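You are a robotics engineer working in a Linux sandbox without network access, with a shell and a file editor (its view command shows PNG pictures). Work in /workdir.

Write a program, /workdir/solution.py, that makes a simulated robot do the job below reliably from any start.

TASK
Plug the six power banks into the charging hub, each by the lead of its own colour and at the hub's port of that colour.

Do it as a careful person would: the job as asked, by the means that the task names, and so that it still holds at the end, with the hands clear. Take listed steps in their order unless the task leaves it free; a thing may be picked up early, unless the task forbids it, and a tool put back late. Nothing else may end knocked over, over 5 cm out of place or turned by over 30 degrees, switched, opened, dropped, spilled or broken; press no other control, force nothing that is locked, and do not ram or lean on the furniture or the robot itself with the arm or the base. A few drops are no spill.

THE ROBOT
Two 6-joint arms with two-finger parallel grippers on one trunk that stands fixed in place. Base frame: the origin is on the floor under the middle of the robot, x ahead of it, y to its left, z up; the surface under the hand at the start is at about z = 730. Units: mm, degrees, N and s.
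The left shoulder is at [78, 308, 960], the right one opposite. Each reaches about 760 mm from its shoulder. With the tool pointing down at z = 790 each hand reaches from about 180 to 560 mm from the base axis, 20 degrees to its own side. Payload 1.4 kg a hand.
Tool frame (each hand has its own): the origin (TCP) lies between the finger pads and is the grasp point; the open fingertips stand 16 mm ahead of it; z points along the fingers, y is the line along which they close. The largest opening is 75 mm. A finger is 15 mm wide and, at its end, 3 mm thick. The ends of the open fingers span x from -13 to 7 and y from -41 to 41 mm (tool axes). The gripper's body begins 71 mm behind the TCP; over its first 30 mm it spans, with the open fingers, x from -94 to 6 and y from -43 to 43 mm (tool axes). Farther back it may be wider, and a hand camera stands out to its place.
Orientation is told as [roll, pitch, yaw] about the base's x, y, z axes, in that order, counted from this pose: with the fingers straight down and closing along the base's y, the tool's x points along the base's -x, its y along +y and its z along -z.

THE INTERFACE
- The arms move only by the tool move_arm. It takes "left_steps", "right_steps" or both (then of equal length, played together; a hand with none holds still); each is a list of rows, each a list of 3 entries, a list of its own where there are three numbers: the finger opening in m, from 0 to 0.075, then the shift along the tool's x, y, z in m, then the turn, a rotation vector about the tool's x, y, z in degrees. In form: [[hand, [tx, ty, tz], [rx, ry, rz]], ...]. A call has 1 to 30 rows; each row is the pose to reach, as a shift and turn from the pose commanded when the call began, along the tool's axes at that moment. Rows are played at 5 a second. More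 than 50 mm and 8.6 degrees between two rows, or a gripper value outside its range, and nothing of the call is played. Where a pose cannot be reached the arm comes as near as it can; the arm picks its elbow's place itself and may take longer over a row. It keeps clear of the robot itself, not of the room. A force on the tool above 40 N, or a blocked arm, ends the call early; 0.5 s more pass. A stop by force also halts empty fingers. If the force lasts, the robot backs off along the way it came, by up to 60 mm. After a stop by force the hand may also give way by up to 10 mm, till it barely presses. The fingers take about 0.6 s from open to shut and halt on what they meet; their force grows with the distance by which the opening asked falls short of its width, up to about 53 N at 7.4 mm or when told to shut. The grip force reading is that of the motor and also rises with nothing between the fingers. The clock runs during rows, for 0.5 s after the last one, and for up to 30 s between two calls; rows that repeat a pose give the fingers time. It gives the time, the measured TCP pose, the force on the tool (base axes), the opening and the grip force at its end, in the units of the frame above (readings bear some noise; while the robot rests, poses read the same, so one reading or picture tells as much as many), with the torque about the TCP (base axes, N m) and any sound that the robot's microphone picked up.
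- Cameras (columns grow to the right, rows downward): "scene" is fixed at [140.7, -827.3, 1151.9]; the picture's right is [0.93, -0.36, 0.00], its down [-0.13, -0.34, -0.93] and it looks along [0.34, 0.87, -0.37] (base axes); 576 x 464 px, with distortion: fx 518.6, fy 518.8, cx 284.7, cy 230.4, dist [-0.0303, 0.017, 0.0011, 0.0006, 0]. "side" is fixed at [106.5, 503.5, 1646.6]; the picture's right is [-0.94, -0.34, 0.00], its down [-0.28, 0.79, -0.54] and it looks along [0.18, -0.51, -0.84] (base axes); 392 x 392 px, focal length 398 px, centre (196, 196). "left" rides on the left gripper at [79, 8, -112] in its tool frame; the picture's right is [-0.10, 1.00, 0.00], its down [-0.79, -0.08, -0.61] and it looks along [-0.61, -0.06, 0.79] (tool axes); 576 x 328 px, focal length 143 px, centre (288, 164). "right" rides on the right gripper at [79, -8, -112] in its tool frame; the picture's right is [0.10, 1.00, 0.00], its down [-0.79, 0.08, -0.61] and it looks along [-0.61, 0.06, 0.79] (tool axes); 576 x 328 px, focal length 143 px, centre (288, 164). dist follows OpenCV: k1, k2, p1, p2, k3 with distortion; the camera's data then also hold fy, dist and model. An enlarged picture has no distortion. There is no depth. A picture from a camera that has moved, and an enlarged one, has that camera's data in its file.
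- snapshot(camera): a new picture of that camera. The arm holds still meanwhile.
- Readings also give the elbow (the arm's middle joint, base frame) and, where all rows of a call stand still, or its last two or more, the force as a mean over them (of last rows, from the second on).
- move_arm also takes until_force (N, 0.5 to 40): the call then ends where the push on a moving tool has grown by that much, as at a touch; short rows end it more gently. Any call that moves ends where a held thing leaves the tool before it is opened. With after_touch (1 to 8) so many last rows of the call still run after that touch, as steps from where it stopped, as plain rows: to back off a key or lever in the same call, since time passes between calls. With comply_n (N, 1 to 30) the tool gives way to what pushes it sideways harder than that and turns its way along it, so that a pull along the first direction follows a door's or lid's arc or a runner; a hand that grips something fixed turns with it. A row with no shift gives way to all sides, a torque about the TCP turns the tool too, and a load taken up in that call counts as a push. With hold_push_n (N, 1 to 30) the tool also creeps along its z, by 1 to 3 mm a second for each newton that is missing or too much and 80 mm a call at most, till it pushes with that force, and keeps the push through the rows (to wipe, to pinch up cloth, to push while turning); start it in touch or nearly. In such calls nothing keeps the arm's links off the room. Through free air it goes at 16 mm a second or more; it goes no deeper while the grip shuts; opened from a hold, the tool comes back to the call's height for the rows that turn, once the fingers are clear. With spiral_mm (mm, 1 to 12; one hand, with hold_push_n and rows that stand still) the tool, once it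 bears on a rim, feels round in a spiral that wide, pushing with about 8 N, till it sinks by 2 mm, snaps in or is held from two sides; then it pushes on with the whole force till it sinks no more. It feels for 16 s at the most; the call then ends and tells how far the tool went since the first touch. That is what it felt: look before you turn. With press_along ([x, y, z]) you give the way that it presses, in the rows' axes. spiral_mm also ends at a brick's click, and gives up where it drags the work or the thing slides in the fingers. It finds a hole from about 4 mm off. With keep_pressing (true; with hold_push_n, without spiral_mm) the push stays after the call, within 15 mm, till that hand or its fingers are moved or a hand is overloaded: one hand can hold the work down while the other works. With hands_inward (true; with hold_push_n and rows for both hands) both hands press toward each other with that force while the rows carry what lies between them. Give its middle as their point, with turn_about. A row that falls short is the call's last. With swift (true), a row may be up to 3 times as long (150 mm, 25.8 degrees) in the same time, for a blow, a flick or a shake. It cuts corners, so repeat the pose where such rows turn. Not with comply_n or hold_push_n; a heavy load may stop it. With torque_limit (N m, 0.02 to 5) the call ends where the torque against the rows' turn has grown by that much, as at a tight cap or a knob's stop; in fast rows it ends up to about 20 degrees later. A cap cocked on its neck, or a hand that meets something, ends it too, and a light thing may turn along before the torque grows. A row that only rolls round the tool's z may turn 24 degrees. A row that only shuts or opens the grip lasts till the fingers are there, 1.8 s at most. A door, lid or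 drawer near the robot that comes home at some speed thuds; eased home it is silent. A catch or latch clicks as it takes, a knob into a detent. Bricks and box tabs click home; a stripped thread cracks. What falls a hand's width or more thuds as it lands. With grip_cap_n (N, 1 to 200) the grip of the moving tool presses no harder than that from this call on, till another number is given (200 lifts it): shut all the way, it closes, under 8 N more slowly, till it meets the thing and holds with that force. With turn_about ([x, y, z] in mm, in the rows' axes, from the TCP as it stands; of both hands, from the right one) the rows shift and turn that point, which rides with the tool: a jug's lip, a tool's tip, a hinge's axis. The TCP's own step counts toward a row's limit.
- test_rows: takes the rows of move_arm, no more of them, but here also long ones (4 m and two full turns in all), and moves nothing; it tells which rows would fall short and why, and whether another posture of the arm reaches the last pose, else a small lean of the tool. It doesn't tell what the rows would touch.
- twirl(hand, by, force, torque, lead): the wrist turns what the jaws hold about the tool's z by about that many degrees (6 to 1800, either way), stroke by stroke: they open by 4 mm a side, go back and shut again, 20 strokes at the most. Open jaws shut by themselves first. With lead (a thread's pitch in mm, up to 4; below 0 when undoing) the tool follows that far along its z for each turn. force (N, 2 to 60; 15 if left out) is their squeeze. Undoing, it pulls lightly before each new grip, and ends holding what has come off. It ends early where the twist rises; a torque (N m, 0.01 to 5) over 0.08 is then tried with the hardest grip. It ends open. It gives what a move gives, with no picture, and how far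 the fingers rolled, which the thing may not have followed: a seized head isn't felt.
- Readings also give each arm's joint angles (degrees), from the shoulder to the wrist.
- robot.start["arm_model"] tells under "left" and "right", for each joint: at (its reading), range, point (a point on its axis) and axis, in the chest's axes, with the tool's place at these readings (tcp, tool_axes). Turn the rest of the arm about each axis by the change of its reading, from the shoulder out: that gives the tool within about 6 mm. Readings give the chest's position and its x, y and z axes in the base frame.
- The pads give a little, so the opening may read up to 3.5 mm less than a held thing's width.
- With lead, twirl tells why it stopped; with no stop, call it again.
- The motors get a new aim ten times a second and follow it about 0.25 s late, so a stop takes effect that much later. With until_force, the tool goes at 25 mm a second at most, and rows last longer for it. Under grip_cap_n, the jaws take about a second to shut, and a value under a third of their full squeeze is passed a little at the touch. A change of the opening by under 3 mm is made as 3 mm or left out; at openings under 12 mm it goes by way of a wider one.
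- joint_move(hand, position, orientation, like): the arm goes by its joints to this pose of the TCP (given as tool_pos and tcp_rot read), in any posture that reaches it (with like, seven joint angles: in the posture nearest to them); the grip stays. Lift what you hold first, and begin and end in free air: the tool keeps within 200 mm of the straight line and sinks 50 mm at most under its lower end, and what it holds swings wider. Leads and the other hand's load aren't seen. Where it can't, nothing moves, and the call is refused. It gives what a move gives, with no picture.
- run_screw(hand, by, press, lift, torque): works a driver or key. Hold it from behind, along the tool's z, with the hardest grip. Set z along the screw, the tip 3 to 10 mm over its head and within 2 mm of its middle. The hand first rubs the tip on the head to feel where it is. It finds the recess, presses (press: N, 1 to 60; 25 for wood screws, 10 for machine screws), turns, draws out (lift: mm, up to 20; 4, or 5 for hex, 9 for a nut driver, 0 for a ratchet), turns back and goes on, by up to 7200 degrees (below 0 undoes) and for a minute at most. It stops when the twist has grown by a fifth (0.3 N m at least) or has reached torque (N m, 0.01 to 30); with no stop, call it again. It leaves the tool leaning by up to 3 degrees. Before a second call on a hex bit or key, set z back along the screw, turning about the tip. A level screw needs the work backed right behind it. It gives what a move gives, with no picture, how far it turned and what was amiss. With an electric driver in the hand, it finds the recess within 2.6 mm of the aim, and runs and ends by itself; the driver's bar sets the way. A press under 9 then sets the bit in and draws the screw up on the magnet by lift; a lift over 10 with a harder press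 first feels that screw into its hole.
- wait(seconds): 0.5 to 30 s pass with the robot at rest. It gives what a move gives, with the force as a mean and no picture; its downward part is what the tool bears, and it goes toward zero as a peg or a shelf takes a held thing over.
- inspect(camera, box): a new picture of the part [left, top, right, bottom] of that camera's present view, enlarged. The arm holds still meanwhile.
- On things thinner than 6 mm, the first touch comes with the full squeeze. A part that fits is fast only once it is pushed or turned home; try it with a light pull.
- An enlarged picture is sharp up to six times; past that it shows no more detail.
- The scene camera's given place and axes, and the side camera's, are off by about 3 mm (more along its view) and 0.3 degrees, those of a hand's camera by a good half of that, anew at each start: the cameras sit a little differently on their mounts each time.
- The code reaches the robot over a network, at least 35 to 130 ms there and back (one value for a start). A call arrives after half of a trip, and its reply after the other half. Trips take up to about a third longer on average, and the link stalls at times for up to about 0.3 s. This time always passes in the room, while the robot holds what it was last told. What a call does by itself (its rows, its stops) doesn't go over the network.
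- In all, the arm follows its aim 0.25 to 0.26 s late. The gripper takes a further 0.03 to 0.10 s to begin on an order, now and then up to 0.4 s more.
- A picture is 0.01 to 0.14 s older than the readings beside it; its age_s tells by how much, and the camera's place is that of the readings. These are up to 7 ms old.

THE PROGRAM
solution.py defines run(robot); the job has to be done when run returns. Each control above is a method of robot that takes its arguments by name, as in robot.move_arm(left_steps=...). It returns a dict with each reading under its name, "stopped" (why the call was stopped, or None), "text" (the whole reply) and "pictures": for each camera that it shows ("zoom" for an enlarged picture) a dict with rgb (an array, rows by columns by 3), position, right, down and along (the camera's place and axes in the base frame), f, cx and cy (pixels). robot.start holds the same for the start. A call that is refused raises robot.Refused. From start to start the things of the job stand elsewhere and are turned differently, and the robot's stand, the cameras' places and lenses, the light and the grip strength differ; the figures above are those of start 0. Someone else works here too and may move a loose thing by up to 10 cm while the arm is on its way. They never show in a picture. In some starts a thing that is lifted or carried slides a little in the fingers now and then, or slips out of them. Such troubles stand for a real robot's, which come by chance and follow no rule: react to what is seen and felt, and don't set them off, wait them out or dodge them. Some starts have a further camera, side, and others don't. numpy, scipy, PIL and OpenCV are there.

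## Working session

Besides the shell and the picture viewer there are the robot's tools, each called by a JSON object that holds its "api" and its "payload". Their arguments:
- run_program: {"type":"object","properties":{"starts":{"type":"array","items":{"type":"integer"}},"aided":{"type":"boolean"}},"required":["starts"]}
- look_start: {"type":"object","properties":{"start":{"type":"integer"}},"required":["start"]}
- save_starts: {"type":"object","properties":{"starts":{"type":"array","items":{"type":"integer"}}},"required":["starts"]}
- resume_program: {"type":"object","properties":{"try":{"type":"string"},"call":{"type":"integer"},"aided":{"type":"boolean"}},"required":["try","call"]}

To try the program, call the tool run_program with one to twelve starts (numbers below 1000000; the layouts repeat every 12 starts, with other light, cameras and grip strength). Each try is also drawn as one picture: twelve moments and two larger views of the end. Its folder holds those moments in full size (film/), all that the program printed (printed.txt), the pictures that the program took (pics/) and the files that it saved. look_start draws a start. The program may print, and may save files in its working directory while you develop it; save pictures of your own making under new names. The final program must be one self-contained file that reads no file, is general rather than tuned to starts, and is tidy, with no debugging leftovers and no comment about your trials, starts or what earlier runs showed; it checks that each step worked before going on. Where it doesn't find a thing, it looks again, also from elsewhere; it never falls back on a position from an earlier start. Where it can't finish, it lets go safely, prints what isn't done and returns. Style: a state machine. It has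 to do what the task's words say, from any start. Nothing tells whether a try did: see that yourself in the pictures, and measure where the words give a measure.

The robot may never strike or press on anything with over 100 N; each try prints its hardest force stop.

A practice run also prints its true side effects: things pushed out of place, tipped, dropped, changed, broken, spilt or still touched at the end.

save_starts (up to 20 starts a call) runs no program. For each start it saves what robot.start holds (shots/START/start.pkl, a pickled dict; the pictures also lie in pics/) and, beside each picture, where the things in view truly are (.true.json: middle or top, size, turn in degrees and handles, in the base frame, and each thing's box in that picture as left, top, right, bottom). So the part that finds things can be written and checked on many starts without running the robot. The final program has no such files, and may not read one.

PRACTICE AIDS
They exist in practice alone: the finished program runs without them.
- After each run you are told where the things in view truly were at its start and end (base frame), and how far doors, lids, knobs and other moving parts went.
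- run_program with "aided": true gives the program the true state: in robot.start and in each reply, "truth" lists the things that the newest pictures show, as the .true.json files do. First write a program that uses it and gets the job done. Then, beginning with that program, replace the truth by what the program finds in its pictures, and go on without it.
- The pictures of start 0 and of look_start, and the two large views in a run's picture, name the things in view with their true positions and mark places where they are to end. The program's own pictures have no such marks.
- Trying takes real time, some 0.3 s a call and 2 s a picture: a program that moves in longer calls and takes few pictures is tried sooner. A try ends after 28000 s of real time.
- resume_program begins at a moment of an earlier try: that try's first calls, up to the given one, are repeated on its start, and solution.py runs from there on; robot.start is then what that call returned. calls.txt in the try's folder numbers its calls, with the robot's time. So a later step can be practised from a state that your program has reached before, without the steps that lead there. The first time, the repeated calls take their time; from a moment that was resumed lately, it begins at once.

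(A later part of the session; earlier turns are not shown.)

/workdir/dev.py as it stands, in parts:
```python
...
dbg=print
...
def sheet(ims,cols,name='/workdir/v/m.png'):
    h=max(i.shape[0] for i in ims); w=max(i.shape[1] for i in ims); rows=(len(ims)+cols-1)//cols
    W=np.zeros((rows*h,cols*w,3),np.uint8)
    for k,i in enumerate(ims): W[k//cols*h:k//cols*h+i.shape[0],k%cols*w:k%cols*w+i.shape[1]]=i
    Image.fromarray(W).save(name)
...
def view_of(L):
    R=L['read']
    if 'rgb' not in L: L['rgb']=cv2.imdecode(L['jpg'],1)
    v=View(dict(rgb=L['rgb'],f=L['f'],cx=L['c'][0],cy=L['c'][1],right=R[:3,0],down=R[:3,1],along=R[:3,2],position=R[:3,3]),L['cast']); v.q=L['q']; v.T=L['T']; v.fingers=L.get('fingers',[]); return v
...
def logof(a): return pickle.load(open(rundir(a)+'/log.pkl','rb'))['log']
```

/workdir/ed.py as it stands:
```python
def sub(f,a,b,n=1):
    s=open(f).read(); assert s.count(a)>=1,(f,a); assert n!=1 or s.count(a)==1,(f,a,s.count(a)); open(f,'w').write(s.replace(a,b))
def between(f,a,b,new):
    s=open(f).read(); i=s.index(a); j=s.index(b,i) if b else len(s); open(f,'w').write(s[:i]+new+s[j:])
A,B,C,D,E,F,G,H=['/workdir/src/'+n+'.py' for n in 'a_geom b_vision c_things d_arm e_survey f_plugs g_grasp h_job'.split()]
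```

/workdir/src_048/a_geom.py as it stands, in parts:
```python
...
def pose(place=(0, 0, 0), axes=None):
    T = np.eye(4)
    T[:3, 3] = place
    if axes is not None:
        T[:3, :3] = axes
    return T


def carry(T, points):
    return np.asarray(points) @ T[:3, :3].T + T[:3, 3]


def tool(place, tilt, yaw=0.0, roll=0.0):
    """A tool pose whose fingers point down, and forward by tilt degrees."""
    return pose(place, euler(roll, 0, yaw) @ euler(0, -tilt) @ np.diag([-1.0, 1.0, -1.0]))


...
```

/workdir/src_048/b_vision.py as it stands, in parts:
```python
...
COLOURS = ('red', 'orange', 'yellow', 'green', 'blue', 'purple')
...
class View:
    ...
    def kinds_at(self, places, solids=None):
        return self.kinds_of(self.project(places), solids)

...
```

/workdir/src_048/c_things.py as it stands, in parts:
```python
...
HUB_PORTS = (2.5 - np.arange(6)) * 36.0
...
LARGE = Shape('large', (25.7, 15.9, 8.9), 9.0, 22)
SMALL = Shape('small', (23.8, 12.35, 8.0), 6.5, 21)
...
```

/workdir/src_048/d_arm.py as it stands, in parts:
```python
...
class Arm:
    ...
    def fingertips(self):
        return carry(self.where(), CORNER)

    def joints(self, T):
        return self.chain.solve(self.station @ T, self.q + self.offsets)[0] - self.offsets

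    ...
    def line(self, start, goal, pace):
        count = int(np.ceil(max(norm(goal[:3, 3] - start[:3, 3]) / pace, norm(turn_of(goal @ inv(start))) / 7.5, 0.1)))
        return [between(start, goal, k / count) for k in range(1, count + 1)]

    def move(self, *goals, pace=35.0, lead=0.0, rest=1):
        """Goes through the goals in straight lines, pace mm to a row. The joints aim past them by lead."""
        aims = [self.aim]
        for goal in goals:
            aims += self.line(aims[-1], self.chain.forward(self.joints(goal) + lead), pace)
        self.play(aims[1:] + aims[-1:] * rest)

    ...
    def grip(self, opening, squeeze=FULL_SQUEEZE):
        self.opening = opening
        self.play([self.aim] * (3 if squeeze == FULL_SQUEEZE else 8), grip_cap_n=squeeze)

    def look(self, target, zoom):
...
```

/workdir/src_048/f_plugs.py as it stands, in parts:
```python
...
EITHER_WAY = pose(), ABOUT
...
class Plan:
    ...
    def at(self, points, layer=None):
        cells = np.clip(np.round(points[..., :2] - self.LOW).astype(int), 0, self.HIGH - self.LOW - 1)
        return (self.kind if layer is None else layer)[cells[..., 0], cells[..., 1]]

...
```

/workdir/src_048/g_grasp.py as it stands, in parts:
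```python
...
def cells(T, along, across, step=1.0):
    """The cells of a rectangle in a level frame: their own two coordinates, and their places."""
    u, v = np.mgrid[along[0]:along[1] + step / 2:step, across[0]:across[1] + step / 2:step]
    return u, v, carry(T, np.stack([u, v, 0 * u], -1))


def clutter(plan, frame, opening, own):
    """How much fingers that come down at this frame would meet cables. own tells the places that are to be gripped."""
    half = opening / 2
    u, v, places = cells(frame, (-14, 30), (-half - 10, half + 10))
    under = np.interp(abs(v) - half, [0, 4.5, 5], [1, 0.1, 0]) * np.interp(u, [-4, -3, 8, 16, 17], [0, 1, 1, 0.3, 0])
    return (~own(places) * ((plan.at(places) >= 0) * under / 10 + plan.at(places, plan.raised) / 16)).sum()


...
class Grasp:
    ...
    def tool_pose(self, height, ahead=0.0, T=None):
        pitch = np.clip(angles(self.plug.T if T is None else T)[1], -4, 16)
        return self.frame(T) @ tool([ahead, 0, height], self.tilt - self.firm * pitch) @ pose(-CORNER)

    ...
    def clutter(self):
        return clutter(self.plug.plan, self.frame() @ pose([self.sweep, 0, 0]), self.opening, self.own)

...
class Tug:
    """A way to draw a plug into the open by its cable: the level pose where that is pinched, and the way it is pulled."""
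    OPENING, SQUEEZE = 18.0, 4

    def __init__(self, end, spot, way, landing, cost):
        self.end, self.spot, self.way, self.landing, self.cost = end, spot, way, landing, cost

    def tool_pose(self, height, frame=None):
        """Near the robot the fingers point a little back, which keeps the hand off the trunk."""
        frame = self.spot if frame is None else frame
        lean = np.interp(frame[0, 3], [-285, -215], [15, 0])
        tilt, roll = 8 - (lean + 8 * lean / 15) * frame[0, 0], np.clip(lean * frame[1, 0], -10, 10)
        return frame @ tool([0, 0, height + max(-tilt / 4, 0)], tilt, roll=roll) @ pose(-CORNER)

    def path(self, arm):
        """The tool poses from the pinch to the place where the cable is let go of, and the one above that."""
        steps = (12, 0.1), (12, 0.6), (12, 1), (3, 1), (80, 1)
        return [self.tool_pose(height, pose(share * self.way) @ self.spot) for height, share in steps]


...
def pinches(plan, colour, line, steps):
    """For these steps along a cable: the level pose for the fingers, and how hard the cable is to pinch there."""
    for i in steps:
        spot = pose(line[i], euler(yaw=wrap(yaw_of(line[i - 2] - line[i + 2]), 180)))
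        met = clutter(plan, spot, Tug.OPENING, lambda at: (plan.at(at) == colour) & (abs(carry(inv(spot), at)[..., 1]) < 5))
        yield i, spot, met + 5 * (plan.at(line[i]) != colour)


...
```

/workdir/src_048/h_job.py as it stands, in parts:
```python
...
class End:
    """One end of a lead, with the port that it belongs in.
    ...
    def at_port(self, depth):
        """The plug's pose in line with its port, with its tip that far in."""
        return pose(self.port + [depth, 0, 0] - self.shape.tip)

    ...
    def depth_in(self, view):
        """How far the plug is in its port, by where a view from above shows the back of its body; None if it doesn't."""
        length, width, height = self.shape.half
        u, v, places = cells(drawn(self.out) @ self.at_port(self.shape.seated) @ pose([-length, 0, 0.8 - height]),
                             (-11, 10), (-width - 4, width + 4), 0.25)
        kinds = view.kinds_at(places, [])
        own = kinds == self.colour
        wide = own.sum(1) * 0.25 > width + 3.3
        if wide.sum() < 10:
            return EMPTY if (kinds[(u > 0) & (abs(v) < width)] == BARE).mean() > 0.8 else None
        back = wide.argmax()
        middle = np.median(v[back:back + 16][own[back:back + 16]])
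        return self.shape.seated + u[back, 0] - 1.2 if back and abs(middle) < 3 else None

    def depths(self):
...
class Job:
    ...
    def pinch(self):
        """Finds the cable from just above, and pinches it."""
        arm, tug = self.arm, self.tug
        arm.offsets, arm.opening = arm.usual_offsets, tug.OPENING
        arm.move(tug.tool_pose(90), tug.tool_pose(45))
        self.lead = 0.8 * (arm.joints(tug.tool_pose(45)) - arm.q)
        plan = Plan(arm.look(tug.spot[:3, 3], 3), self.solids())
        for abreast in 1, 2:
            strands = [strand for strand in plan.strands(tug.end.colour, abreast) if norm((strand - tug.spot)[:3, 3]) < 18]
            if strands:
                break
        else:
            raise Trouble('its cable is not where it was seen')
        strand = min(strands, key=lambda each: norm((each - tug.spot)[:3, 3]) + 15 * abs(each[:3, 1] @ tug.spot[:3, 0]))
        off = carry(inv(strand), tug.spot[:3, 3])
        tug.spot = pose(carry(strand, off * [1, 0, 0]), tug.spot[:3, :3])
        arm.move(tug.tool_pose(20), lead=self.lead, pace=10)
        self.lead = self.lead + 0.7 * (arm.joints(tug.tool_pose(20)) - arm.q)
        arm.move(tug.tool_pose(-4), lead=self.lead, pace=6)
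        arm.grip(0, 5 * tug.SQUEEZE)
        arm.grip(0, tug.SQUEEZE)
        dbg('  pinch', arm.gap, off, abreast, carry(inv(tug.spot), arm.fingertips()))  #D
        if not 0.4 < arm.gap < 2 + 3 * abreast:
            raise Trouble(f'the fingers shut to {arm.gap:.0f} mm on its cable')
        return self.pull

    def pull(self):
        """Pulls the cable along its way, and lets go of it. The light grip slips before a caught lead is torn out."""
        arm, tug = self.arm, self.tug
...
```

View /workdir/v/m.png

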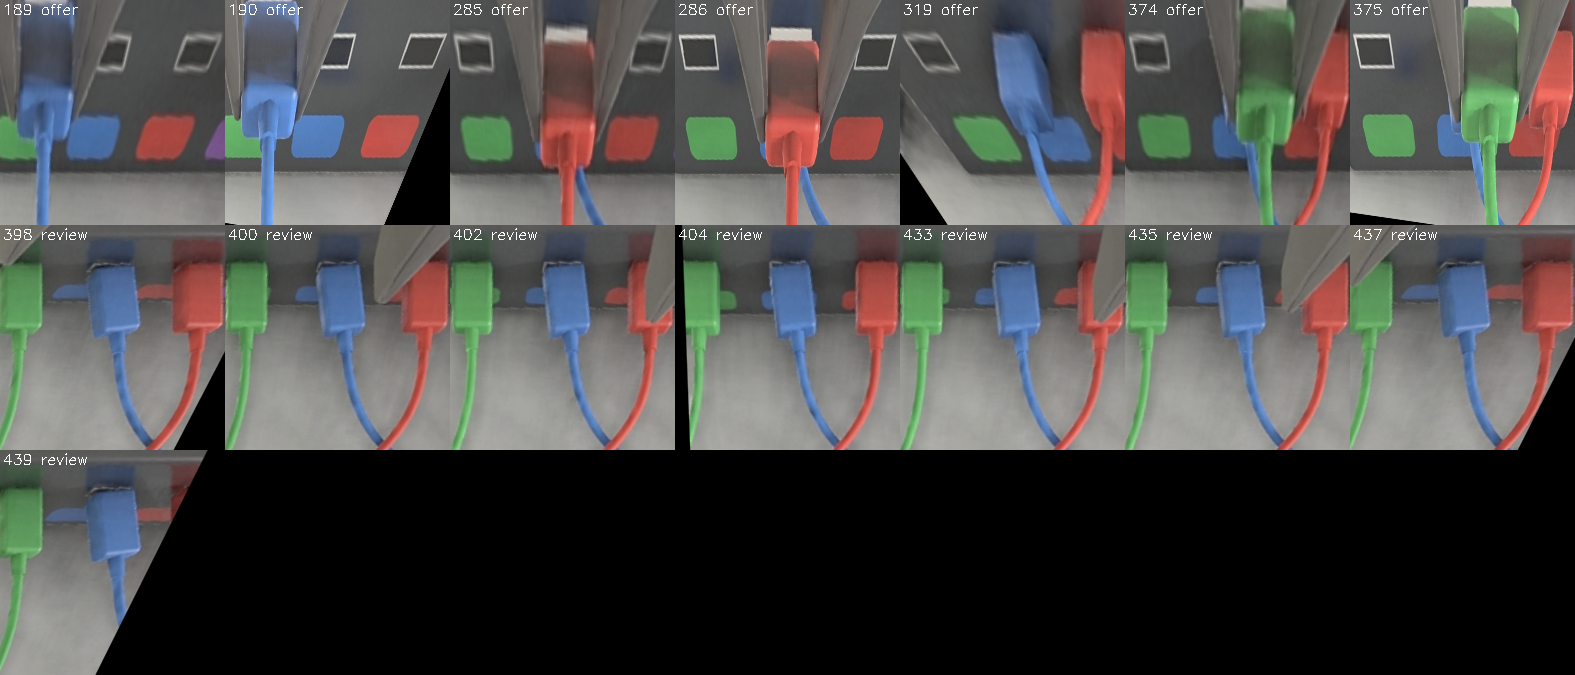

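```bash
cd /workdir && cat > e56.py <<'E'
# skew of seated plugs in the review views
from dev import *
def middle(e,view):
    length, width, height = e.shape.half
    u, v, places = cells(e.at_port(e.shape.seated) @ pose([-length, 0, 0.8 - height]), (-11, 14), (-width - 6, width + 6), 0.25)
    kinds = view.kinds_at(places, [])
    own = kinds == e.colour
    wide = own.sum(1) * 0.25 > width + 3.3
    if wide.sum() < 30: return None
    back = wide.argmax()
    rows=np.flatnonzero(wide)[8:]
    mid=(v*own).sum(1)[rows]/own.sum(1)[rows]
    n=len(rows)//2
    slope=np.median(mid[-n:]-mid[:n])/((len(rows)-n)*.25)
    return np.degrees(slope), u[back,0]-1.2
HUB=dict(zip([3,4,0,5,2,1],HUB_PORTS)); BANK={0:265,3:220,2:175,4:-175,1:-220,5:-265}
for d in sorted(glob.glob('runs/047*')+glob.glob('runs/042*')):
    r=d[5:]; L=logof(r); out=[]
    V=[view_of(l) for l in L if l['tag']=='review' and abs(l['f']-429)<10][-20:]
    for c in range(6):
        for s,p in ((LARGE,HUB[c]),(SMALL,BANK[c])):
            e=End(c,s,p); m=[x for v in V if abs(v.T[1,3]-p)<100 and (x:=middle(e,v))]
            if m: out.append('%s%s %s'%(COLOURS[c][0],s.name[0].upper(),','.join('%d'%round(x[0]) for x in m)))
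    print(r,' '.join(out))
E
python e56.py; sed -n 1,80p src/c_things.py
```

```text
042_start26 rL 1 rS 1,1 oL -1,0 oS -1,-1 gL 36 gS 0,-2,4,0,0,0,1 pL 0,-1 pS -1,-1
042_start36 rL -8,-1,-5 rS 1 oL 2,-1,13,-34 oS 1,1,-1 yL 1,-1,0,0 gS 23 bL 1,-25,-24 bS 0,0,0,0 pL 0,0,-1,0 pS 0,-3,-1
042_start37 rL -2 rS 1,2,1 oL -7,-5,-1,-24 oS 0,-1,0,-20 yS 0,-1,1,-1,-1 gL -1,-4,-4 gS 0,0,0,0 bL 0,-1 bS 0,1,-2,0,0,-3,-1 pS 0,-2,-2
042_start38 rL 0 rS 3,3,7 oL 0,1,1 oS 0,3,2 yL -1,0 yS 0,1,1,1 gS 3,3,5,-2,4 bS 0,1,1 pL -1 pS -2,-2,2
042_start39 rS 1,0 oL -26,-26,-23,-29,-25,-20,-20 oS -16,-2,0,-3,-1,0,0 yL 8,-20 yS 3,-1,-1,0 gL -3,-4 gS 3,1,0,0 bL -3 bS 2,-1,0,-1,-1,-1,-1,-2,-1,-1,0 pS -1,-1,-3
042_start40 rS 1,1,3,1,3 oL 1,1,0,-1,1,1,-1,-4,10 oS 0,-1,-1,-1,0,-5 yL 39,8,2,21,22,20,20,-6,10,21,25 yS 4,1,1 gS 1,-1,0 bS 1,1,3,10,-4,-27 pL 1 pS -1,1,-1
047_start41 rS 4,4,3 oL 47,-25,-27 oS 1,1,1,1,0,-1,-1,-6 yS 0,1,0 gL -4 gS 4,4,2 bS 1,2,3,3,1,1,-1 pS 0,0,0
047_start42 rL -3,-1,-3,-4,-5 rS -1,-2,1 oL -39 oS 1 yL 3,8,12,30 yS -2,1,1 gL -5,1,1 gS 0,0,1 bL -3,-1,1 pL 3,3,-4,-2 pS 0
047_start43 rL 33,29 rS 1,1,1 oS 0,-1 yS 0,0,1 gL -3,-3,0,-25 gS 1,0,3 bL 6,-2,8,1 bS -1,-1 pS -3,-1
047_start44 rS 4,1,8,4,7 oL 4,-1,0,4 oS 1,0,1,1,-2 yL 1,5,-1,-17 yS -3,1 gS 2,0,4,0,1 bS 0,1,0,1,1,12 pS 1,1,-3
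047_start45 rL -4,13,16,-9 rS 2,4,4 oS -2,-2,-3,3,2,0,1,1,0,0 yS 2,2,4,3,2,-2,-1 gL -1,-1,-13,1,-4,-4 gS 0,3,0 bL 2,7,9,14,0,6 bS -2,0,5,-1,0,1,1,0,0 pL 27 pS -5,-3,-4,-1,-2,-4,-1,-4,-5
047_start46 rL -7,26,-3,23,20 rS 1,0,3,1,0,4,3 oS 0,1 yS -1,-1,-1,2,1,-1,1,3,1 gL -1,-1,4,-29 gS -4,-4,-1 bL -1,0,-1,-2,-1,1,-7 bS 0,1,3,6 pL 30 pS 0,-1,-1,-1


# ---------------------------------------------------------------- the things
# The station's frame has its origin on the table under the middle of the hub's front, x into the hub, z up.

PORT_HEIGHT = 33.0
LEAD_LENGTH = 440.0
LEG = 222.0  # a loose lead lies as a U; this far its plugs are from the bend
HUB_PORTS = (2.5 - np.arange(6)) * 36.0
BANK_PORTS = np.array([265.0, 220.0, 175.0, -175.0, -220.0, -265.0])
LABELS = np.array([[0, y, 11.8] for y in HUB_PORTS] + [[15.0, y, 54.85] for y in HUB_PORTS])
FURNITURE = [rounded_box([-1, -114, 0], [110, 114, 56], 0)] + [
    rounded_box([-4, y - 71, 0], [110, y + 71, 46], 0) for y in (220, -220)]


class Shape:
    """A kind of plug. Its frame lies in the middle of its body, with x toward the metal tip."""

    def __init__(self, name, size, shell, force):
        self.name, self.half, self.seated, self.force = name, np.array(size) / 2, shell - 0.5, force
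        self.tip = np.array([size[0] / 2 + shell, 0, 0])
        self.body = rounded_box(-self.half, self.half, 2.2)
        self.bounds = rounded_box(-self.half - [10, 0, 0], self.half + [shell, 0, 0], 0)


LARGE = Shape('large', (25.7, 15.9, 8.9), 9.0, 22)
SMALL = Shape('small', (23.8, 12.35, 8.0), 6.5, 21)


def hub_parts(colours):
    parts = []
    for y, colour in zip(HUB_PORTS, colours):
        parts.append(Part(rounded_box([0, y - 12, 5.45], [0, y + 12, 18.2], 3.8), colour))
        parts.append(Part(rounded_box([5.65, y - 12, 54.85], [24.3, y + 12, 54.85], 3.9), colour))
        parts.append(Part(rounded_box([0, y - 6.93, PORT_HEIGHT - 3.27], [0, y + 6.93, PORT_HEIGHT + 3.27], 0), None))
    return parts


def drawn(out):
    """How a bank has moved that is drawn so far out of its rack. Past its middle it tips down onto the table."""
    edge = np.array([-4, 0, 21.3])
    tip = np.degrees(np.arcsin(edge[2] / (out + edge[0]))) if out > 52 else 0
    return pose(edge, euler(pitch=-tip)) @ pose(-edge - [out, 0, 0])


def bank_parts(colour, T):
    """The port and the body of a bank. T is the pose under the middle of its front."""
    port = rounded_box([0, -5.35, PORT_HEIGHT - 2.55], [0, 5.35, PORT_HEIGHT + 2.55], 0)
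    return [Part(carry(T, port), colour, hole=True),
            Part(carry(T, rounded_box([0, -11.85, 21.3], [94.5, 11.85, 44.6], 3.0)), colour,
                 shown=lambda points: (carry(inv(T), points)[:, ::2] * [-1, 1] > [-1.5, 34]).any(1))]


def match_labels(view):
    """Lays the hub's two rows of labels onto the patches of a view.

    Gives a score, the camera's pose that goes with it, and for each label that is seen its colour and pixel.
    """
    patches = view.patches()
    best = (0, None, {})
    if len(patches) < 6:
        return best
    colours, pixels = (np.array(column) for column in zip(*patches))
    spots = view.on_level(pixels, LABELS[0, 2])
    for a, b in np.ndindex(len(spots), len(spots)):
        line = spots[a] - spots[b]
        if line[1] <= 1.5 * abs(line[0]) or colours[a] == colours[b]:
            continue
        facing = euler(yaw=np.degrees(np.arctan2(line[0], line[1])))
        for apart in range(2, 6):
            stretch = (HUB_PORTS[0] - HUB_PORTS[apart]) / norm(line)
            for first in range(6 - apart if 0.8 < stretch < 1.25 else 0):
                T = pose(LABELS[first] + facing @ (view.T[:3, 3] - spots[a]) * stretch, facing @ view.T[:3, :3])
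                off = norm(view.project(LABELS, T)[:, None] - pixels, axis=2) * norm(LABELS[first] - T[:3, 3]) / view.f
                nearest, hit = off.argmin(1), off.min(1) < 8
                same = (colours[nearest[:6]] == colours[nearest[6:]])[hit[:6] & hit[6:]]
                score = hit.sum() + same.sum() - 3 * (~same).sum() - off.min(1)[hit].mean() / 8
                if score > best[0]:
                    best = (score, T, {k: patches[nearest[k]] for k in np.flatnonzero(hit)})
    return best
```

```bash
cd /workdir && cat > ed48.py <<'E'
from ed import *
sub(H,'''        """How far the plug is in its port, by where a view from above shows the back of its body; None if it doesn't."""
''','''        """How far the plug is in its port, by where a view from above shows the back of its body; None if it doesn't.

        A plug that leans to one side counts as less far in.
        """
''')
sub(H,'(-11, 10), (-width - 4, width + 4), 0.25)','(-11, 10), (-width - 6, width + 6), 0.25)')
sub(H,'''        middle = np.median(v[back:back + 16][own[back:back + 16]])
        return self.shape.seated + u[back, 0] - 1.2 if back and abs(middle) < 3 else None
''','''        aside = abs(np.median(v[back:back + 16][own[back:back + 16]]))
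        whole = own[back + 6:back + 16].sum() * 0.25 > 10 * (2 * width - 2)
        return self.shape.seated + u[back, 0] - 1.2 - max(aside - 1.5, 0) * whole if back and aside < 3 + 3 * whole else None
''')
sub(H,'''        arm.move(tug.tool_pose(20), lead=self.lead, pace=10)
        self.lead = self.lead + 0.7 * (arm.joints(tug.tool_pose(20)) - arm.q)
        arm.move(tug.tool_pose(-4), lead=self.lead, pace=6)
        arm.grip(0, 5 * tug.SQUEEZE)
        arm.grip(0, tug.SQUEEZE)
        dbg('  pinch', arm.gap, off, abreast, carry(inv(tug.spot), arm.fingertips()))  #D
        if not 0.4 < arm.gap < 2 + 3 * abreast:
''','''        arm.move(tug.tool_pose(20), lead=self.lead, pace=10)
        for last_height in 20, -4:
            self.lead = self.lead + 0.7 * (arm.joints(tug.tool_pose(last_height)) - arm.q)
            arm.opening = tug.OPENING
            arm.move(tug.tool_pose(20), tug.tool_pose(-4), lead=self.lead, pace=6)
            arm.grip(0, 5 * tug.SQUEEZE)
            arm.grip(0, tug.SQUEEZE)
            dbg('  pinch', arm.gap, off, abreast, carry(inv(tug.spot), arm.fingertips()))  #D
            if arm.gap > 1.5:
                break
        if not 1.5 < arm.gap < 2 + 3 * abreast:
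''')
sub(H,'"""Finds the cable from just above, and pinches it."""','"""Finds the cable from just above, and pinches it. After a miss it aims off by the error."""')
E
python ed48.py; cat > e57.py <<'E'
from dev import *
HUB=dict(zip([3,4,0,5,2,1],HUB_PORTS)); BANK={0:265,3:220,2:175,4:-175,1:-220,5:-265}
for d in sorted(sum((glob.glob('runs/%s*'%a) for a in sys.argv[1:]),[])):
    r=d[5:]; L=logof(r); out=[]
    V=[view_of(l) for l in L if l['tag']=='review' and abs(l['f']-429)<10][-20:]
    for c in range(6):
        for s,p in ((LARGE,HUB[c]),(SMALL,BANK[c])):
            e=End(c,s,p); m=[x-s.seated for v in V if abs(v.T[1,3]-p)<95 and (x:=e.depth_in(v)) is not None]
            if m and min(m)<-1.7: out.append('%s%s %s'%(COLOURS[c][0],s.name[0].upper(),','.join('%.1f'%x for x in m)))
    print(r,' '.join(out))
E
python e57.py 047 042 041 037 026; grep "> review" runs/047_start45/out.txt; grep -B12 "pinch 0.0" runs/047_start43/out.txt | grep "> "; cat mk.py | head -40
```

```text
026_start0 rS -8.4,-105.0,-105.0 gS -8.4,-0.5,0.3,-0.2,0.3
026_start3 
026_start4 bS -105.0,-105.0,-105.0,-105.0,-0.2,1.0,-0.2
026_start6 
037_start13 oL -2.0,-2.2,-2.0,-0.2,-0.4,-0.4,-0.2
037_start17 
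037_start19 oS -1.7,1.0,1.0,1.0 bS -1.7,1.0,1.0 pS -2.5,0.0,0.5,0.0
037_start20 yS -8.4,0.5,0.3,0.5,0.4 gS -8.4,0.3,0.0,-0.5,0.0
037_start21 
037_start22 
> review  @1011 1461s
> review  @1055 1503s
> scan  @486 666s
> study purple large plug @502 684s
> trace purple large plug @505 686s
> scan  @638 846s
> trace green small plug @646 857s
> scan  @665 904s
> trace green large plug @696 937s
> scan  @718 966s
> trace green large plug @720 968s
# python mk.py [final] [max=N] [res=rundir:call] [X.py]
import sys,glob,pickle,base64
s=''.join(open(f).read() for f in sorted(glob.glob('/workdir/src/[a-y]_*.py')))
if 'final' in sys.argv:
    s=''.join(l for l in s.splitlines(True) if not l.rstrip().endswith('#D'))
else:
    s+=open('/workdir/z_log.py').read()
    for a in sys.argv[1:]:
        if a.startswith('max='): s+='MAXCALLS=%s\n'%a[4:]
        elif a.startswith('res='):
            d,c=a[4:].split(':'); C=pickle.load(open(glob.glob('/workdir/runs/%s*/check.pkl'%d)[0],'rb'))
            t=float(open(glob.glob('/workdir/runs/%s*/calls.txt'%d)[0]).read().split('\n')[int(c)-1].split()[1])
            s+='RESUMES[%s]=(%s,"%s")\n'%(t,c,base64.b64encode(C[int(c)]).decode())
        else: s+=open(a).read()
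compile(s,'solution.py','exec'); open('/workdir/solution.py','w').write(s)Traceback (most recent call last):
  File "/workdir/e57.py", line 4, in <module>
    r=d[5:]; L=logof(r); out=[]
               ~~~~~^^^
  File "/workdir/dev.py", line 32, in logof
    def logof(a): return pickle.load(open(rundir(a)+'/log.pkl','rb'))['log']
                                     ~~~~^^^^^^^^^^^^^^^^^^^^^^^^^^^
FileNotFoundError: [Errno 2] No such file or directory: '/workdir/runs/041_start24/log.pkl'
```

```bash
cd /workdir && python e57.py 047 042; grep -n "> trace" runs/047_start43/out.txt; python mk.py res=047_start45:1011 res=047_start43:720 xm.py; cat xm.py; df -h /workdir | tail -1
```

```text
042_start26 yL -107.5,-107.5 yS -105.0,-105.0,-105.0,-105.0,-105.0 bS -105.0,-105.0,-105.0,-105.0
042_start36 
042_start37 
042_start38 
042_start39 
042_start40 oL -107.5,-0.2,-0.2,-0.2,-0.2,0.1,-0.4,-0.2,0.1,-0.2 yL -14.1,-13.9,-13.6,-14.4 yS -105.0,0.1,-0.1,-0.5 gS -105.0,-105.0,0.8,0.8,0.5
047_start41 
047_start42 gS -0.7,-1.0,-1.7
047_start43 
047_start44 oS -105.0,-105.0,0.2,0.8,0.8,0.5,0.8 yS -105.0,-105.0,-105.0,-105.0,-105.0,-105.0,0.0,0.3 pS -105.0,-105.0,1.0,0.5,0.8
047_start45 oS -2.2,-2.0,-2.0,-0.2,-0.5,0.3,0.3,0.3,0.3,-0.2 bL -3.1,-3.1,-3.1,-3.4,-3.1,-3.1 bS -1.2,-1.0,-1.2,-1.5,-1.2,-1.5,-1.7,-1.7
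047_start46 oS -105.0,-105.0,-105.0,-1.0,-1.5 yS -2.0,-2.2,-2.2,-2.5,-2.5,0.3,0.0,0.0,0.3 gL -107.5,-107.5,-107.5,-107.5,0.6,0.6,0.8,0.6 gS -105.0,-105.0,-105.0,-105.0,0.3,0.8,-0.0
3:> trace red large plug @36 44s
90:> trace yellow small plug @241 327s
133:> trace purple large plug @336 462s
202:> trace purple large plug @505 686s
257:> trace green small plug @646 857s
264:> trace green large plug @696 937s
271:> trace green large plug @720 968s
MORE=110
/dev/vda        252G   14G   69G  17% /
```

{"api": "resume_program", "payload": {"try": "047_start45", "call": 1011}}

```text
start 45: the program ran to its end; ended at 1561 s after 111 calls; force stops 1, the hardest at 40 N; side effects: none; picture: runs/048_start45/film.png
truly, at the start (base frame, mm): orange lead middle [255.0, 303.0, 732.0]; orange large plug middle [369.0, 255.0, 734.0], turned -102.0 degrees; orange small plug middle [378.0, 298.0, 734.0], turned -103.0 degrees; red lead middle [255.0, 134.0, 733.0]; red large plug middle [382.0, 147.0, 734.0], turned -96.0 degrees; red small plug middle [371.0, 90.0, 734.0], turned -95.0 degrees; blue lead middle [357.0, 88.0, 732.0]; blue large plug middle [481.0, 95.0, 734.0], turned -77.0 degrees; blue small plug middle [470.0, 138.0, 734.0], turned -78.0 degrees; yellow lead middle [316.0, -43.0, 734.0]; yellow large plug middle [410.0, 26.0, 735.0], turned -65.0 degrees; yellow small plug middle [432.0, 8.0, 735.0], turned -61.0 degrees; purple lead middle [371.0, -34.0, 733.0]; purple large plug middle [473.0, -103.0, 734.0], turned -115.0 degrees; purple small plug middle [492.0, -63.0, 734.0], turned -115.0 degrees; green lead middle [248.0, -207.0, 732.0]
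truly, at the end (base frame, mm): orange lead middle [410.0, -101.0, 747.0]; orange large plug middle [517.0, -40.0, 764.0], turned -90.0 degrees; orange small plug middle [518.0, -169.0, 764.0], turned -90.0 degrees; red lead middle [433.0, 191.0, 748.0]; red large plug middle [517.0, 68.0, 764.0], turned -90.0 degrees; red small plug middle [517.0, 314.0, 764.0], turned -88.0 degrees; blue lead middle [435.0, -12.0, 748.0]; blue large plug middle [517.0, 104.0, 764.0], turned -90.0 degrees; blue small plug middle [516.0, -125.0, 764.0], turned -92.0 degrees; yellow lead middle [435.0, 113.0, 747.0]; yellow large plug middle [517.0, -4.0, 764.0], turned -90.0 degrees; yellow small plug middle [518.0, 225.0, 764.0], turned -89.0 degrees; purple lead middle [434.0, -90.0, 746.0]; purple large plug middle [517.0, 32.0, 764.0], turned -89.0 degrees; purple small plug middle [517.0, -213.0, 764.0], turned -94.0 degrees; green lead middle [408.0, 202.0, 748.0]
```

```bash
cd /workdir && cat runs/048_start45/out.txt | cut -c1-250; grep -n -i "snap\|pop" runs/048_start45/calls.txt | tail -5
```

```text
> review  @1011 0s
  bank orange [66.0 0.7 104.3 1.9 55.0 2.1]
review rS[-0.7 -1.0] gS[-0.2 -0.2 0.5] yS[-0.2 0.3] gL[0.8 0.3 0.1 0.3] bL[-3.1 -3.4 -3.4 -2.9] rL[0.3 -0.2 -0.2 0.3 0.1] pL[0.1 0.1 0.1 6.6] yL[-0.4 -0.4] oL[0.1 -0.2 -0.7] bS[-1.2 -1.5 -2.2] oS[-2.3 -2.0 -3.2] pS[-0.3 -0.5]
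  gap 14.8 [0.2 -0.0 1.8]
  tip [6.2 -0.0 0.1] #23 
  F 22
  tip [6.2 0.0 0.2] #24 
  F 22
> review  @1059 1508s
  bank orange [65.0 0.2 56.0 1.6 71.0 1.9 57.0 0.6 56.0 1.8]
review rS[-1.0 -1.2] gS[-0.5 -0.5 0.0] yS[-1.0 -0.2] gL[0.1 0.1 0.1 0.3] bL[-0.2 -0.7 -0.4] rL[0.1 -0.4] pL[0.1 0.1 0.1 -0.2] yL[-0.4 -0.2] oL[-0.2 -0.2] bS[-0.5 -1.2 -1.5 -2.0 -1.5] oS[-1.8 -2.7 -3.0 -2.0 -3.2] pS[0.2 -0.0 -0.8 0.7 -0.8]
  gap 11.2 [0.3 -2.3 -0.7]
  tip [4.0 -0.6 1.2] #50 
  F 21
  tip [4.3 -0.9 1.4] #51 
  F 21
> review  @1109 1553s
MAXCALLS
real 101s cpu 12s calls 1122 sim 1561
```

{"api": "resume_program", "payload": {"try": "047_start43", "call": 720}}

```text
start 43: the program ran to its end; ended at 1115 s after 111 calls; force stops 0; side effects: none; picture: runs/049_start43/film.png
truly, at the start (base frame, mm): orange lead middle [286.0, 275.0, 732.0]; orange large plug middle [408.0, 255.0, 734.0], turned -89.0 degrees; orange small plug middle [407.0, 299.0, 734.0], turned -89.0 degrees; red lead middle [263.0, 188.0, 734.0]; red large plug middle [387.0, 220.0, 734.0], turned -87.0 degrees; red small plug middle [382.0, 174.0, 735.0], turned -86.0 degrees; blue lead middle [318.0, 160.0, 733.0]; blue large plug middle [419.0, 86.0, 734.0], turned -116.0 degrees; blue small plug middle [437.0, 126.0, 734.0], turned -116.0 degrees; yellow lead middle [365.0, 31.0, 732.0]; yellow large plug middle [486.0, 3.0, 734.0], turned -113.0 degrees; yellow small plug middle [468.0, -37.0, 734.0], turned -113.0 degrees; purple lead middle [340.0, -87.0, 732.0]; purple large plug middle [454.0, -135.0, 734.0], turned -102.0 degrees; purple small plug middle [464.0, -92.0, 734.0], turned -103.0 degrees; green lead middle [257.0, -192.0, 732.0]
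truly, at the end (base frame, mm): orange lead middle [413.0, -88.0, 746.0]; orange large plug middle [517.0, -40.0, 764.0], turned -90.0 degrees; orange small plug middle [518.0, -169.0, 764.0], turned -91.0 degrees; red lead middle [434.0, 192.0, 747.0]; red large plug middle [517.0, 68.0, 764.0], turned -90.0 degrees; red small plug middle [517.0, 314.0, 764.0], turned -89.0 degrees; blue lead middle [428.0, -10.0, 745.0]; blue large plug middle [517.0, 104.0, 764.0], turned -90.0 degrees; blue small plug middle [517.0, -124.0, 764.0], turned -92.0 degrees; yellow lead middle [428.0, 111.0, 747.0]; yellow large plug middle [517.0, -4.0, 764.0], turned -90.0 degrees; yellow small plug middle [517.0, 225.0, 764.0], turned -89.0 degrees; purple lead middle [432.0, -92.0, 751.0]; purple large plug middle [517.0, 32.0, 764.0], turned -90.0 degrees; purple small plug middle [517.0, -214.0, 764.0], turned -92.0 degrees; green lead middle [407.0, 201.0, 746.0]
green large plug: the fingers shut to 0 mm on its cable
```

```bash
cd /workdir && cat runs/049_start43/out.txt | cut -c1-250 | head -40
```

```text
> trace green large plug @720 0s
  burdens gL:0/110 gS:0/110
  hoist right [-176.7 -251.5] [-297.2 -77.4] [-290.0 -60.0] cost 3.5 hook 0 [-151.9 -255.1] hang 238 yaw -12>-59 spot 77 #1
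  pinch 0.0 [0.8 -0.5 0.0] 1 [0.2 -0.3 6.6]
  pinch 0.0 [0.8 -0.5 0.0] 1 [0.8 1.0 5.9]
TROUBLE the fingers shut to 0 mm on its cable 
> scan  @736 1000s
choose g gL(-178,-243,-64):3.4 gS(-189,-257,-51):2.8
> study green large plug @738 1003s
  study [-177.4 -239.9 4.5] [-1.0 0.4 -63.4] 1.15 #5
  grasp left firm tilt 30 play 14 sweep 30 cost 3.5 snag 0 shove 0 
  lying 0.71 [5.8 -5.9 -2.4] 2.1 [-1.4 -7.0 -63.4] corner [25.9 1.1 60.2] #7
  err [-0.7 -0.2 1.0]
  lying 0.81 [-1.6 8.0 5.2] 7.4 [-1.1 0.2 -61.8] corner [22.3 -3.4 1.7] #8
  lying 0.80 [-7.6 14.3 0.1] 7.5 [-1.1 -0.4 -60.3] corner [10.5 -3.8 2.1] #9
  lying 0.91 [-5.9 8.9 -0.3] 7.2 [-1.0 -0.4 -62.0] corner [4.0 -3.7 2.6] #10
  lying 0.91 [-3.8 6.5 0.1] 7.4 [-1.1 -0.3 -63.3] corner [2.6 -3.8 2.5] #11
  gap 15.0 [4.9 -3.1 3.1]
> offer  @760 1031s
  held 0.72 [-1.9 0.3 -0.5] [0.1 -3.6 -0.0] gap 14.6 seat [-4.4 0.3 -2.9 0.1 -1.8 -0.0] #13
  bank yellow [46.3 3.9]
  sighted True #14
  tip [2.5 0.1 0.0] #16 
  held 0.75 [-0.0 0.1 0.2] [0.1 1.0 -0.0] gap 14.6 seat [-6.2 0.5 -1.9 0.1 -0.8 -0.1] #13
  go [0.7 0.3 0.7]
   ! 1047.6 None snap
  tip [8.6 0.2 0.6] #17 
  F 22
> scan  @775 1052s
choose g gS(-264,-193,-108):-0.0
> study green small plug @778 1056s
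  study [-263.1 -196.0 4.1] [-3.2 0.0 -109.0] 1.50 #20
  grasp left firm tilt 30 play 14 sweep 0 cost -0.0 snag 0 shove 0 
  lying 0.88 [4.3 0.5 4.9] 9.0 [-2.5 -1.8 -108.3] corner [1.1 -0.1 50.5] #22
  err [2.7 -0.8 1.5]
  lying 0.76 [1.7 2.3 -0.3] 8.7 [-2.5 -1.4 -108.2] corner [4.6 -1.8 1.9] #23
  lying 0.72 [0.5 0.4 -0.1] 8.6 [-2.4 -1.1 -108.1] corner [4.0 -0.9 1.8] #24
  lying 0.72 [0.3 0.5 0.1] 8.7 [-2.3 -1.2 -108.0] corner [4.0 -0.5 1.6] #25
  lying 0.72 [-0.1 0.4 0.4] 9.1 [-2.2 -0.9 -108.1] corner [0.9 -1.1 1.4] #26
  gap 11.2 [0.5 -1.7 1.2]
```

```bash
cd /workdir && cat > ed49.py <<'E'
from ed import *
sub(H,'''max(aside - 1.5, 0) * whole if back and aside < 3 + 3 * whole else None
''','''lean if back and aside < 3 + 3 * whole else None
''')
sub(H,'''        return self.shape.seated + u[back, 0] - 1.2 - lean''','''        lean = max(aside - 1.5, 0) * (whole and self.shape is LARGE)
        return self.shape.seated + u[back, 0] - 1.2 - lean''')
sub(H,'A plug that leans to one side counts as less far in.','A plug that leans to one side in the hub counts as less far in.')
E
python ed49.py; cp src/h_job.py /tmp/h_keep.py; python - <<'E'
from ed import *
sub(H,'''            arm.grip(0, 5 * tug.SQUEEZE)
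            arm.grip(0, tug.SQUEEZE)
''','''            arm.look(tug.spot[:3, 3], 5)  #D
            arm.grip(0, 5 * tug.SQUEEZE)
            arm.grip(0, tug.SQUEEZE)
            arm.look(tug.spot[:3, 3], 5)  #D
            dbg(self.robot.wait(seconds=0.5)['text'][:700]); self.robot.inspect(camera='scene', box=[100, 130, 340, 330])  #D
''')
E
echo "MORE=24" > xm0.py; python mk.py res=047_start43:720 xm0.py; cp /tmp/h_keep.py src/h_job.py
```

```text
(no output)
```

{"api": "resume_program", "payload": {"try": "047_start43", "call": 720}}

```text
start 43: the program ran to its end; ended at 999 s after 25 calls; force stops 0; side effects: none; picture: runs/050_start43/film.png
truly, at the start (base frame, mm): orange lead middle [286.0, 275.0, 732.0]; orange large plug middle [408.0, 255.0, 734.0], turned -89.0 degrees; orange small plug middle [407.0, 299.0, 734.0], turned -89.0 degrees; red lead middle [263.0, 188.0, 734.0]; red large plug middle [387.0, 220.0, 734.0], turned -87.0 degrees; red small plug middle [382.0, 174.0, 735.0], turned -86.0 degrees; blue lead middle [318.0, 160.0, 733.0]; blue large plug middle [419.0, 86.0, 734.0], turned -116.0 degrees; blue small plug middle [437.0, 126.0, 734.0], turned -116.0 degrees; yellow lead middle [365.0, 31.0, 732.0]; yellow large plug middle [486.0, 3.0, 734.0], turned -113.0 degrees; yellow small plug middle [468.0, -37.0, 734.0], turned -113.0 degrees; purple lead middle [340.0, -87.0, 732.0]; purple large plug middle [454.0, -135.0, 734.0], turned -102.0 degrees; purple small plug middle [464.0, -92.0, 734.0], turned -103.0 degrees; green lead middle [257.0, -192.0, 732.0]
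truly, at the end (base frame, mm): orange lead middle [413.0, -88.0, 746.0]; orange large plug middle [517.0, -40.0, 764.0], turned -90.0 degrees; orange small plug middle [518.0, -169.0, 764.0], turned -91.0 degrees; red lead middle [434.0, 192.0, 747.0]; red large plug middle [517.0, 68.0, 764.0], turned -90.0 degrees; red small plug middle [517.0, 314.0, 764.0], turned -89.0 degrees; blue lead middle [428.0, -10.0, 745.0]; blue large plug middle [517.0, 104.0, 764.0], turned -90.0 degrees; blue small plug middle [517.0, -124.0, 764.0], turned -92.0 degrees; yellow lead middle [428.0, 111.0, 747.0]; yellow large plug middle [517.0, -4.0, 764.0], turned -90.0 degrees; yellow small plug middle [517.0, 225.0, 764.0], turned -89.0 degrees; purple lead middle [432.0, -92.0, 751.0]; purple large plug middle [517.0, 32.0, 764.0], turned -90.0 degrees; purple small plug middle [517.0, -214.0, 764.0], turned -92.0 degrees; green lead middle [287.0, -88.0, 732.0]
green large plug: the fingers shut to 0 mm on its cable
```

```bash
cd /workdir && cat runs/050_start43/out.txt | cut -c1-250 | head -50; ls runs/050_start43/pics; python - <<'E'
from dev import *
L=logof('050_start43'); ims=[view_of(l).rgb[::-1,::-1] for l in L[2:7] if 'jpg' in l]
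import glob
ims+=[np.array(Image.open(f).convert('RGB')) for f in sorted(glob.glob('runs/050_start43/pics/*zoom*png')) if Image.open(f).size[1]>400][:1]
sheet(ims,3)
E
```

```text
> trace green large plug @720 0s
  burdens gL:0/110 gS:0/110
  hoist right [-176.7 -251.5] [-289.5 -65.0] [-270.0 -60.0] cost 3.6 hook 0 [-139.9 -241.3] hang 222 yaw -56>-59 spot 33 #1
t: 985.5
left_tool_pos: [325.3, 405.1, 937.2]
left_tcp_rot: [-0.9, -9.9, 3.6]
left_ft_force: [0.8, -0.6, 0.2]
left_mean force: [0.79, 0.33, 0.02]
left_wrist_torque: [0.03, 0.0, 0.01]
left_finger_gap: 75.1
left_finger_force: 0.1
left_joint angles: [-21.2, 4.3, 0.0, 109.0, 57.5, 86.2, -17.4]
left_elbow: [97.0, 314.1, 1223.1]
right_tool_pos: [245.9, 9.3, 749.5]
right_tcp_rot: [11.0, 8.2, 31.1]
right_ft_force: [0.6, -1.0, 6.1]
right_mean force: [-0.12, -1.46, 6.1]
right_wrist_torque: [-0.04, -0.07, 0.03]
right_finger_gap: 0.0
right_finger_force: 33.4
right_joint angles: [50.6, 48.3, 0.0, 93.9, 41.8, 76.9, 19.9]
right_elbow: [198.0, -132.1, 1136.0]
chest position: [-0.1, 0.2, 960.0]
chest axes: [
  pinch 0.0 [-1.1 1.3 0.0] 1 [-1.2 -0.4 8.7]
t: 994.1
left_tool_pos: [325.2, 405.0, 937.2]
left_tcp_rot: [-0.9, -9.9, 3.6]
left_ft_force: [1.0, 0.9, 0.0]
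left_mean force: [0.66, 0.27, 0.34]
left_wrist_torque: [0.01, 0.04, 0.05]
left_finger_gap: 75.1
left_finger_force: 0.0
left_joint angles: [-21.2, 4.2, 0.0, 109.1, 57.5, 86.1, -17.4]
left_elbow: [97.0, 314.1, 1223.1]
right_tool_pos: [245.0, 11.2, 748.9]
right_tcp_rot: [11.2, 8.2, 31.3]
right_ft_force: [1.0, -0.8, 7.8]
right_mean force: [-0.18, -1.07, 8.41]
right_wrist_torque: [-0.07, -0.03, 0.03]
right_finger_gap: 0.0
right_finger_force: 0.0
right_joint angles: [50.8, 48.5, 0.0, 93.7, 41.7, 76.7, 19.9]
right_elbow: [197.0, -131.2, 1135.0]
chest position: [-0.1, 0.2, 960.0]
chest axes: 
  pinch 0.0 [-1.1 1.3 0.0] 1 [-1.0 1.6 8.1]
TROUBLE the fingers shut to 0 mm on its cable 
> scan  @744 997s
MAXCALLS
779_zoom.json
779_zoom.png
781_zoom.json
781_zoom.png
783_zoom.json
783_zoom.png
786_zoom.json
786_zoom.png
789_zoom.json
789_zoom.png
792_zoom.json
792_zoom.png
794_zoom.json
794_zoom.png
796_zoom.json
796_zoom.png
799_zoom.json
799_zoom.png
801_zoom.json
801_zoom.png
```

View /workdir/v/m.png

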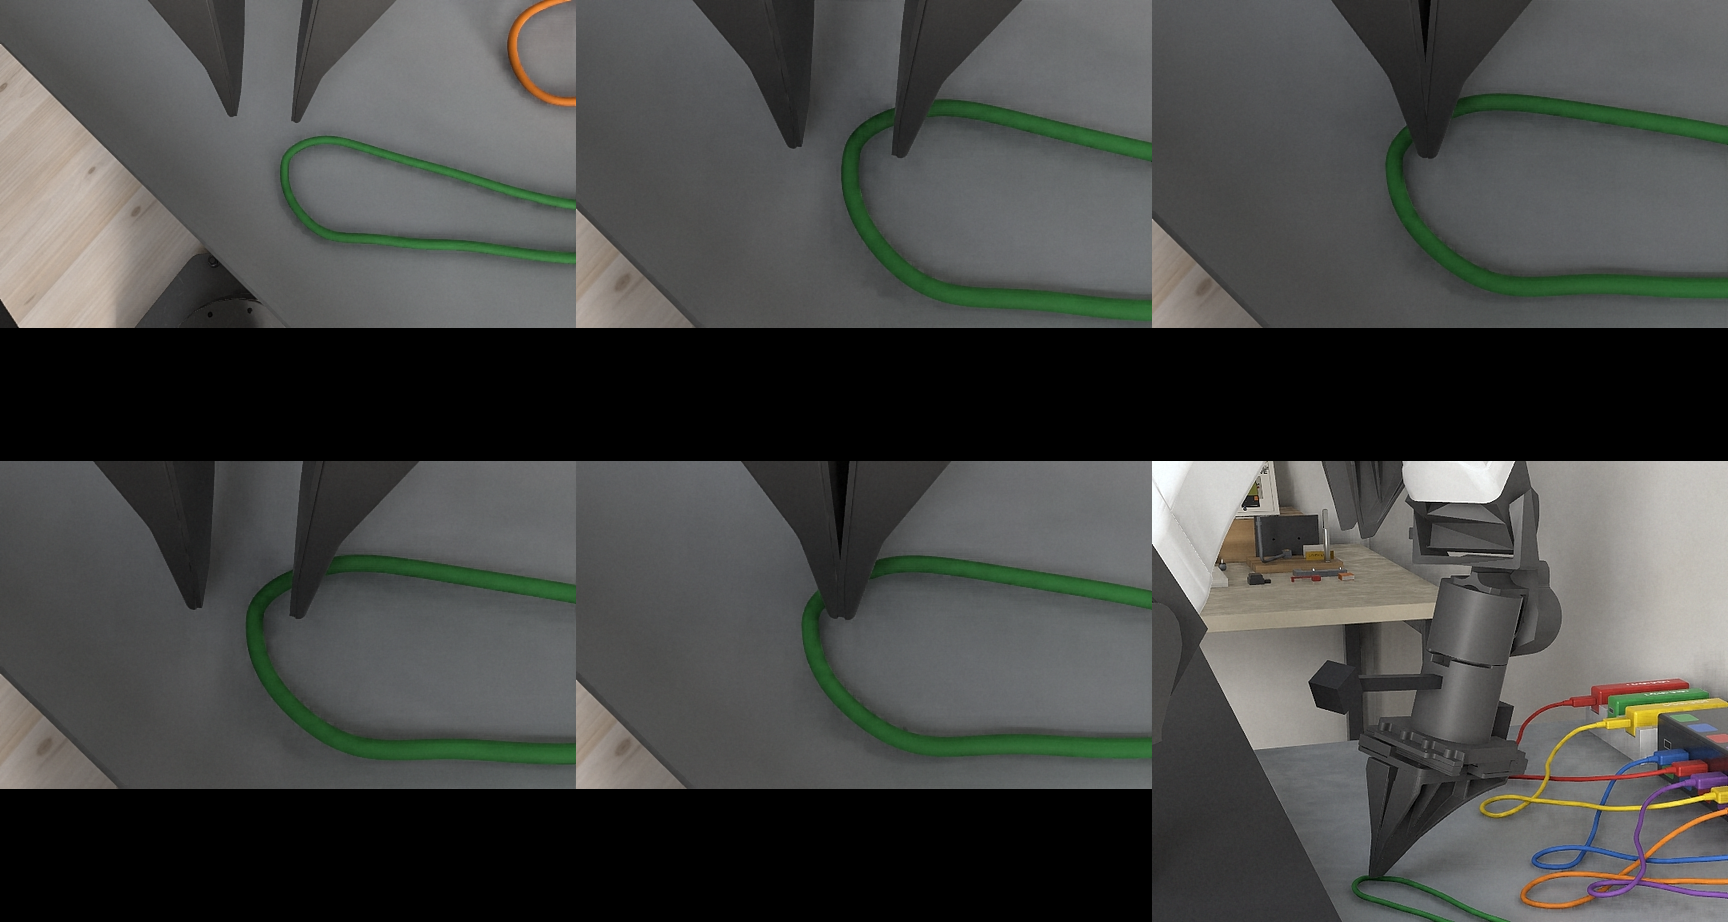

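```bash
cd /workdir && cat > ed50.py <<'E'
from ed import *
sub(G,'''    OPENING, SQUEEZE = 18.0, 4
''','''    OPENING, SQUEEZE = 18.0, 4
    CENTRED = pose([-6, 0, 0])  # puts the middle of the fingertips on the spot, rather than their corner
''')
sub(G,'return frame @ tool([0, 0, height + max(-tilt / 4, 0)], tilt, roll=roll)','return frame @ self.CENTRED @ tool([0, 0, height + max(-tilt / 4, 0)], tilt, roll=roll)')
sub(G,'''        met = clutter(plan, spot, Tug.OPENING, lambda at: (plan.at(at) == colour) & (abs(carry(inv(spot), at)[..., 1]) < 5))
        yield i, spot, met + 5 * (plan.at(line[i]) != colour)
''','''
        def own(places):
            return (plan.at(places) == colour) & (abs(carry(inv(spot), places)[..., 1]) < 5)

        met = max(clutter(plan, spot @ turned @ Tug.CENTRED, Tug.OPENING, own) for turned in EITHER_WAY)
        yield i, spot, met + 5 * (plan.at(line[i]) != colour)
''')
E
python ed50.py; grep -n "EITHER_WAY =\|ABOUT =" src/*.py; python dry.py | tail -2; echo "MORE=40" > xm0.py; python mk.py res=047_start43:720 res=047_start43:505 xm0.py
```

```text
src/f_plugs.py:6:ABOUT = pose(axes=euler(yaw=180))
src/f_plugs.py:7:EITHER_WAY = pose(), ABOUT
{'scan': 15, 'choose': 14, 'study': 10, 'T: it is not where it was seen': 1, 'recover': 11, 'trace': 11, 'pinch': 10, 'T: its cable is not where it w': 8, 'hover': 2, 'descend': 2, 'take': 2, 'lift': 2, 'pull': 2, 'T: its cable slipped out of th': 2, 'shift': 1}
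```

{"api": "resume_program", "payload": {"try": "047_start43", "call": 720}}

```text
start 43: the program ran to its end; ended at 1032 s after 41 calls; force stops 0; side effects: loan green large is still touched; picture: runs/051_start43/film.png
truly, at the start (base frame, mm): orange lead middle [286.0, 275.0, 732.0]; orange large plug middle [408.0, 255.0, 734.0], turned -89.0 degrees; orange small plug middle [407.0, 299.0, 734.0], turned -89.0 degrees; red lead middle [263.0, 188.0, 734.0]; red large plug middle [387.0, 220.0, 734.0], turned -87.0 degrees; red small plug middle [382.0, 174.0, 735.0], turned -86.0 degrees; blue lead middle [318.0, 160.0, 733.0]; blue large plug middle [419.0, 86.0, 734.0], turned -116.0 degrees; blue small plug middle [437.0, 126.0, 734.0], turned -116.0 degrees; yellow lead middle [365.0, 31.0, 732.0]; yellow large plug middle [486.0, 3.0, 734.0], turned -113.0 degrees; yellow small plug middle [468.0, -37.0, 734.0], turned -113.0 degrees; purple lead middle [340.0, -87.0, 732.0]; purple large plug middle [454.0, -135.0, 734.0], turned -102.0 degrees; purple small plug middle [464.0, -92.0, 734.0], turned -103.0 degrees; green lead middle [257.0, -192.0, 732.0]
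truly, at the end (base frame, mm): orange lead middle [413.0, -89.0, 745.0]; orange large plug middle [517.0, -40.0, 764.0], turned -90.0 degrees; orange small plug middle [517.0, -169.0, 764.0], turned -91.0 degrees; red lead middle [434.0, 192.0, 747.0]; red large plug middle [517.0, 68.0, 764.0], turned -90.0 degrees; red small plug middle [517.0, 314.0, 764.0], turned -89.0 degrees; blue lead middle [428.0, -10.0, 745.0]; blue large plug middle [517.0, 104.0, 764.0], turned -90.0 degrees; blue small plug middle [517.0, -124.0, 764.0], turned -92.0 degrees; yellow lead middle [428.0, 111.0, 747.0]; yellow large plug middle [517.0, -4.0, 764.0], turned -90.0 degrees; yellow small plug middle [517.0, 225.0, 764.0], turned -89.0 degrees; purple lead middle [431.0, -92.0, 751.0]; purple large plug middle [517.0, 32.0, 764.0], turned -90.0 degrees; purple small plug middle [517.0, -214.0, 764.0], turned -92.0 degrees; green lead middle [345.0, -10.0, 749.0]
```

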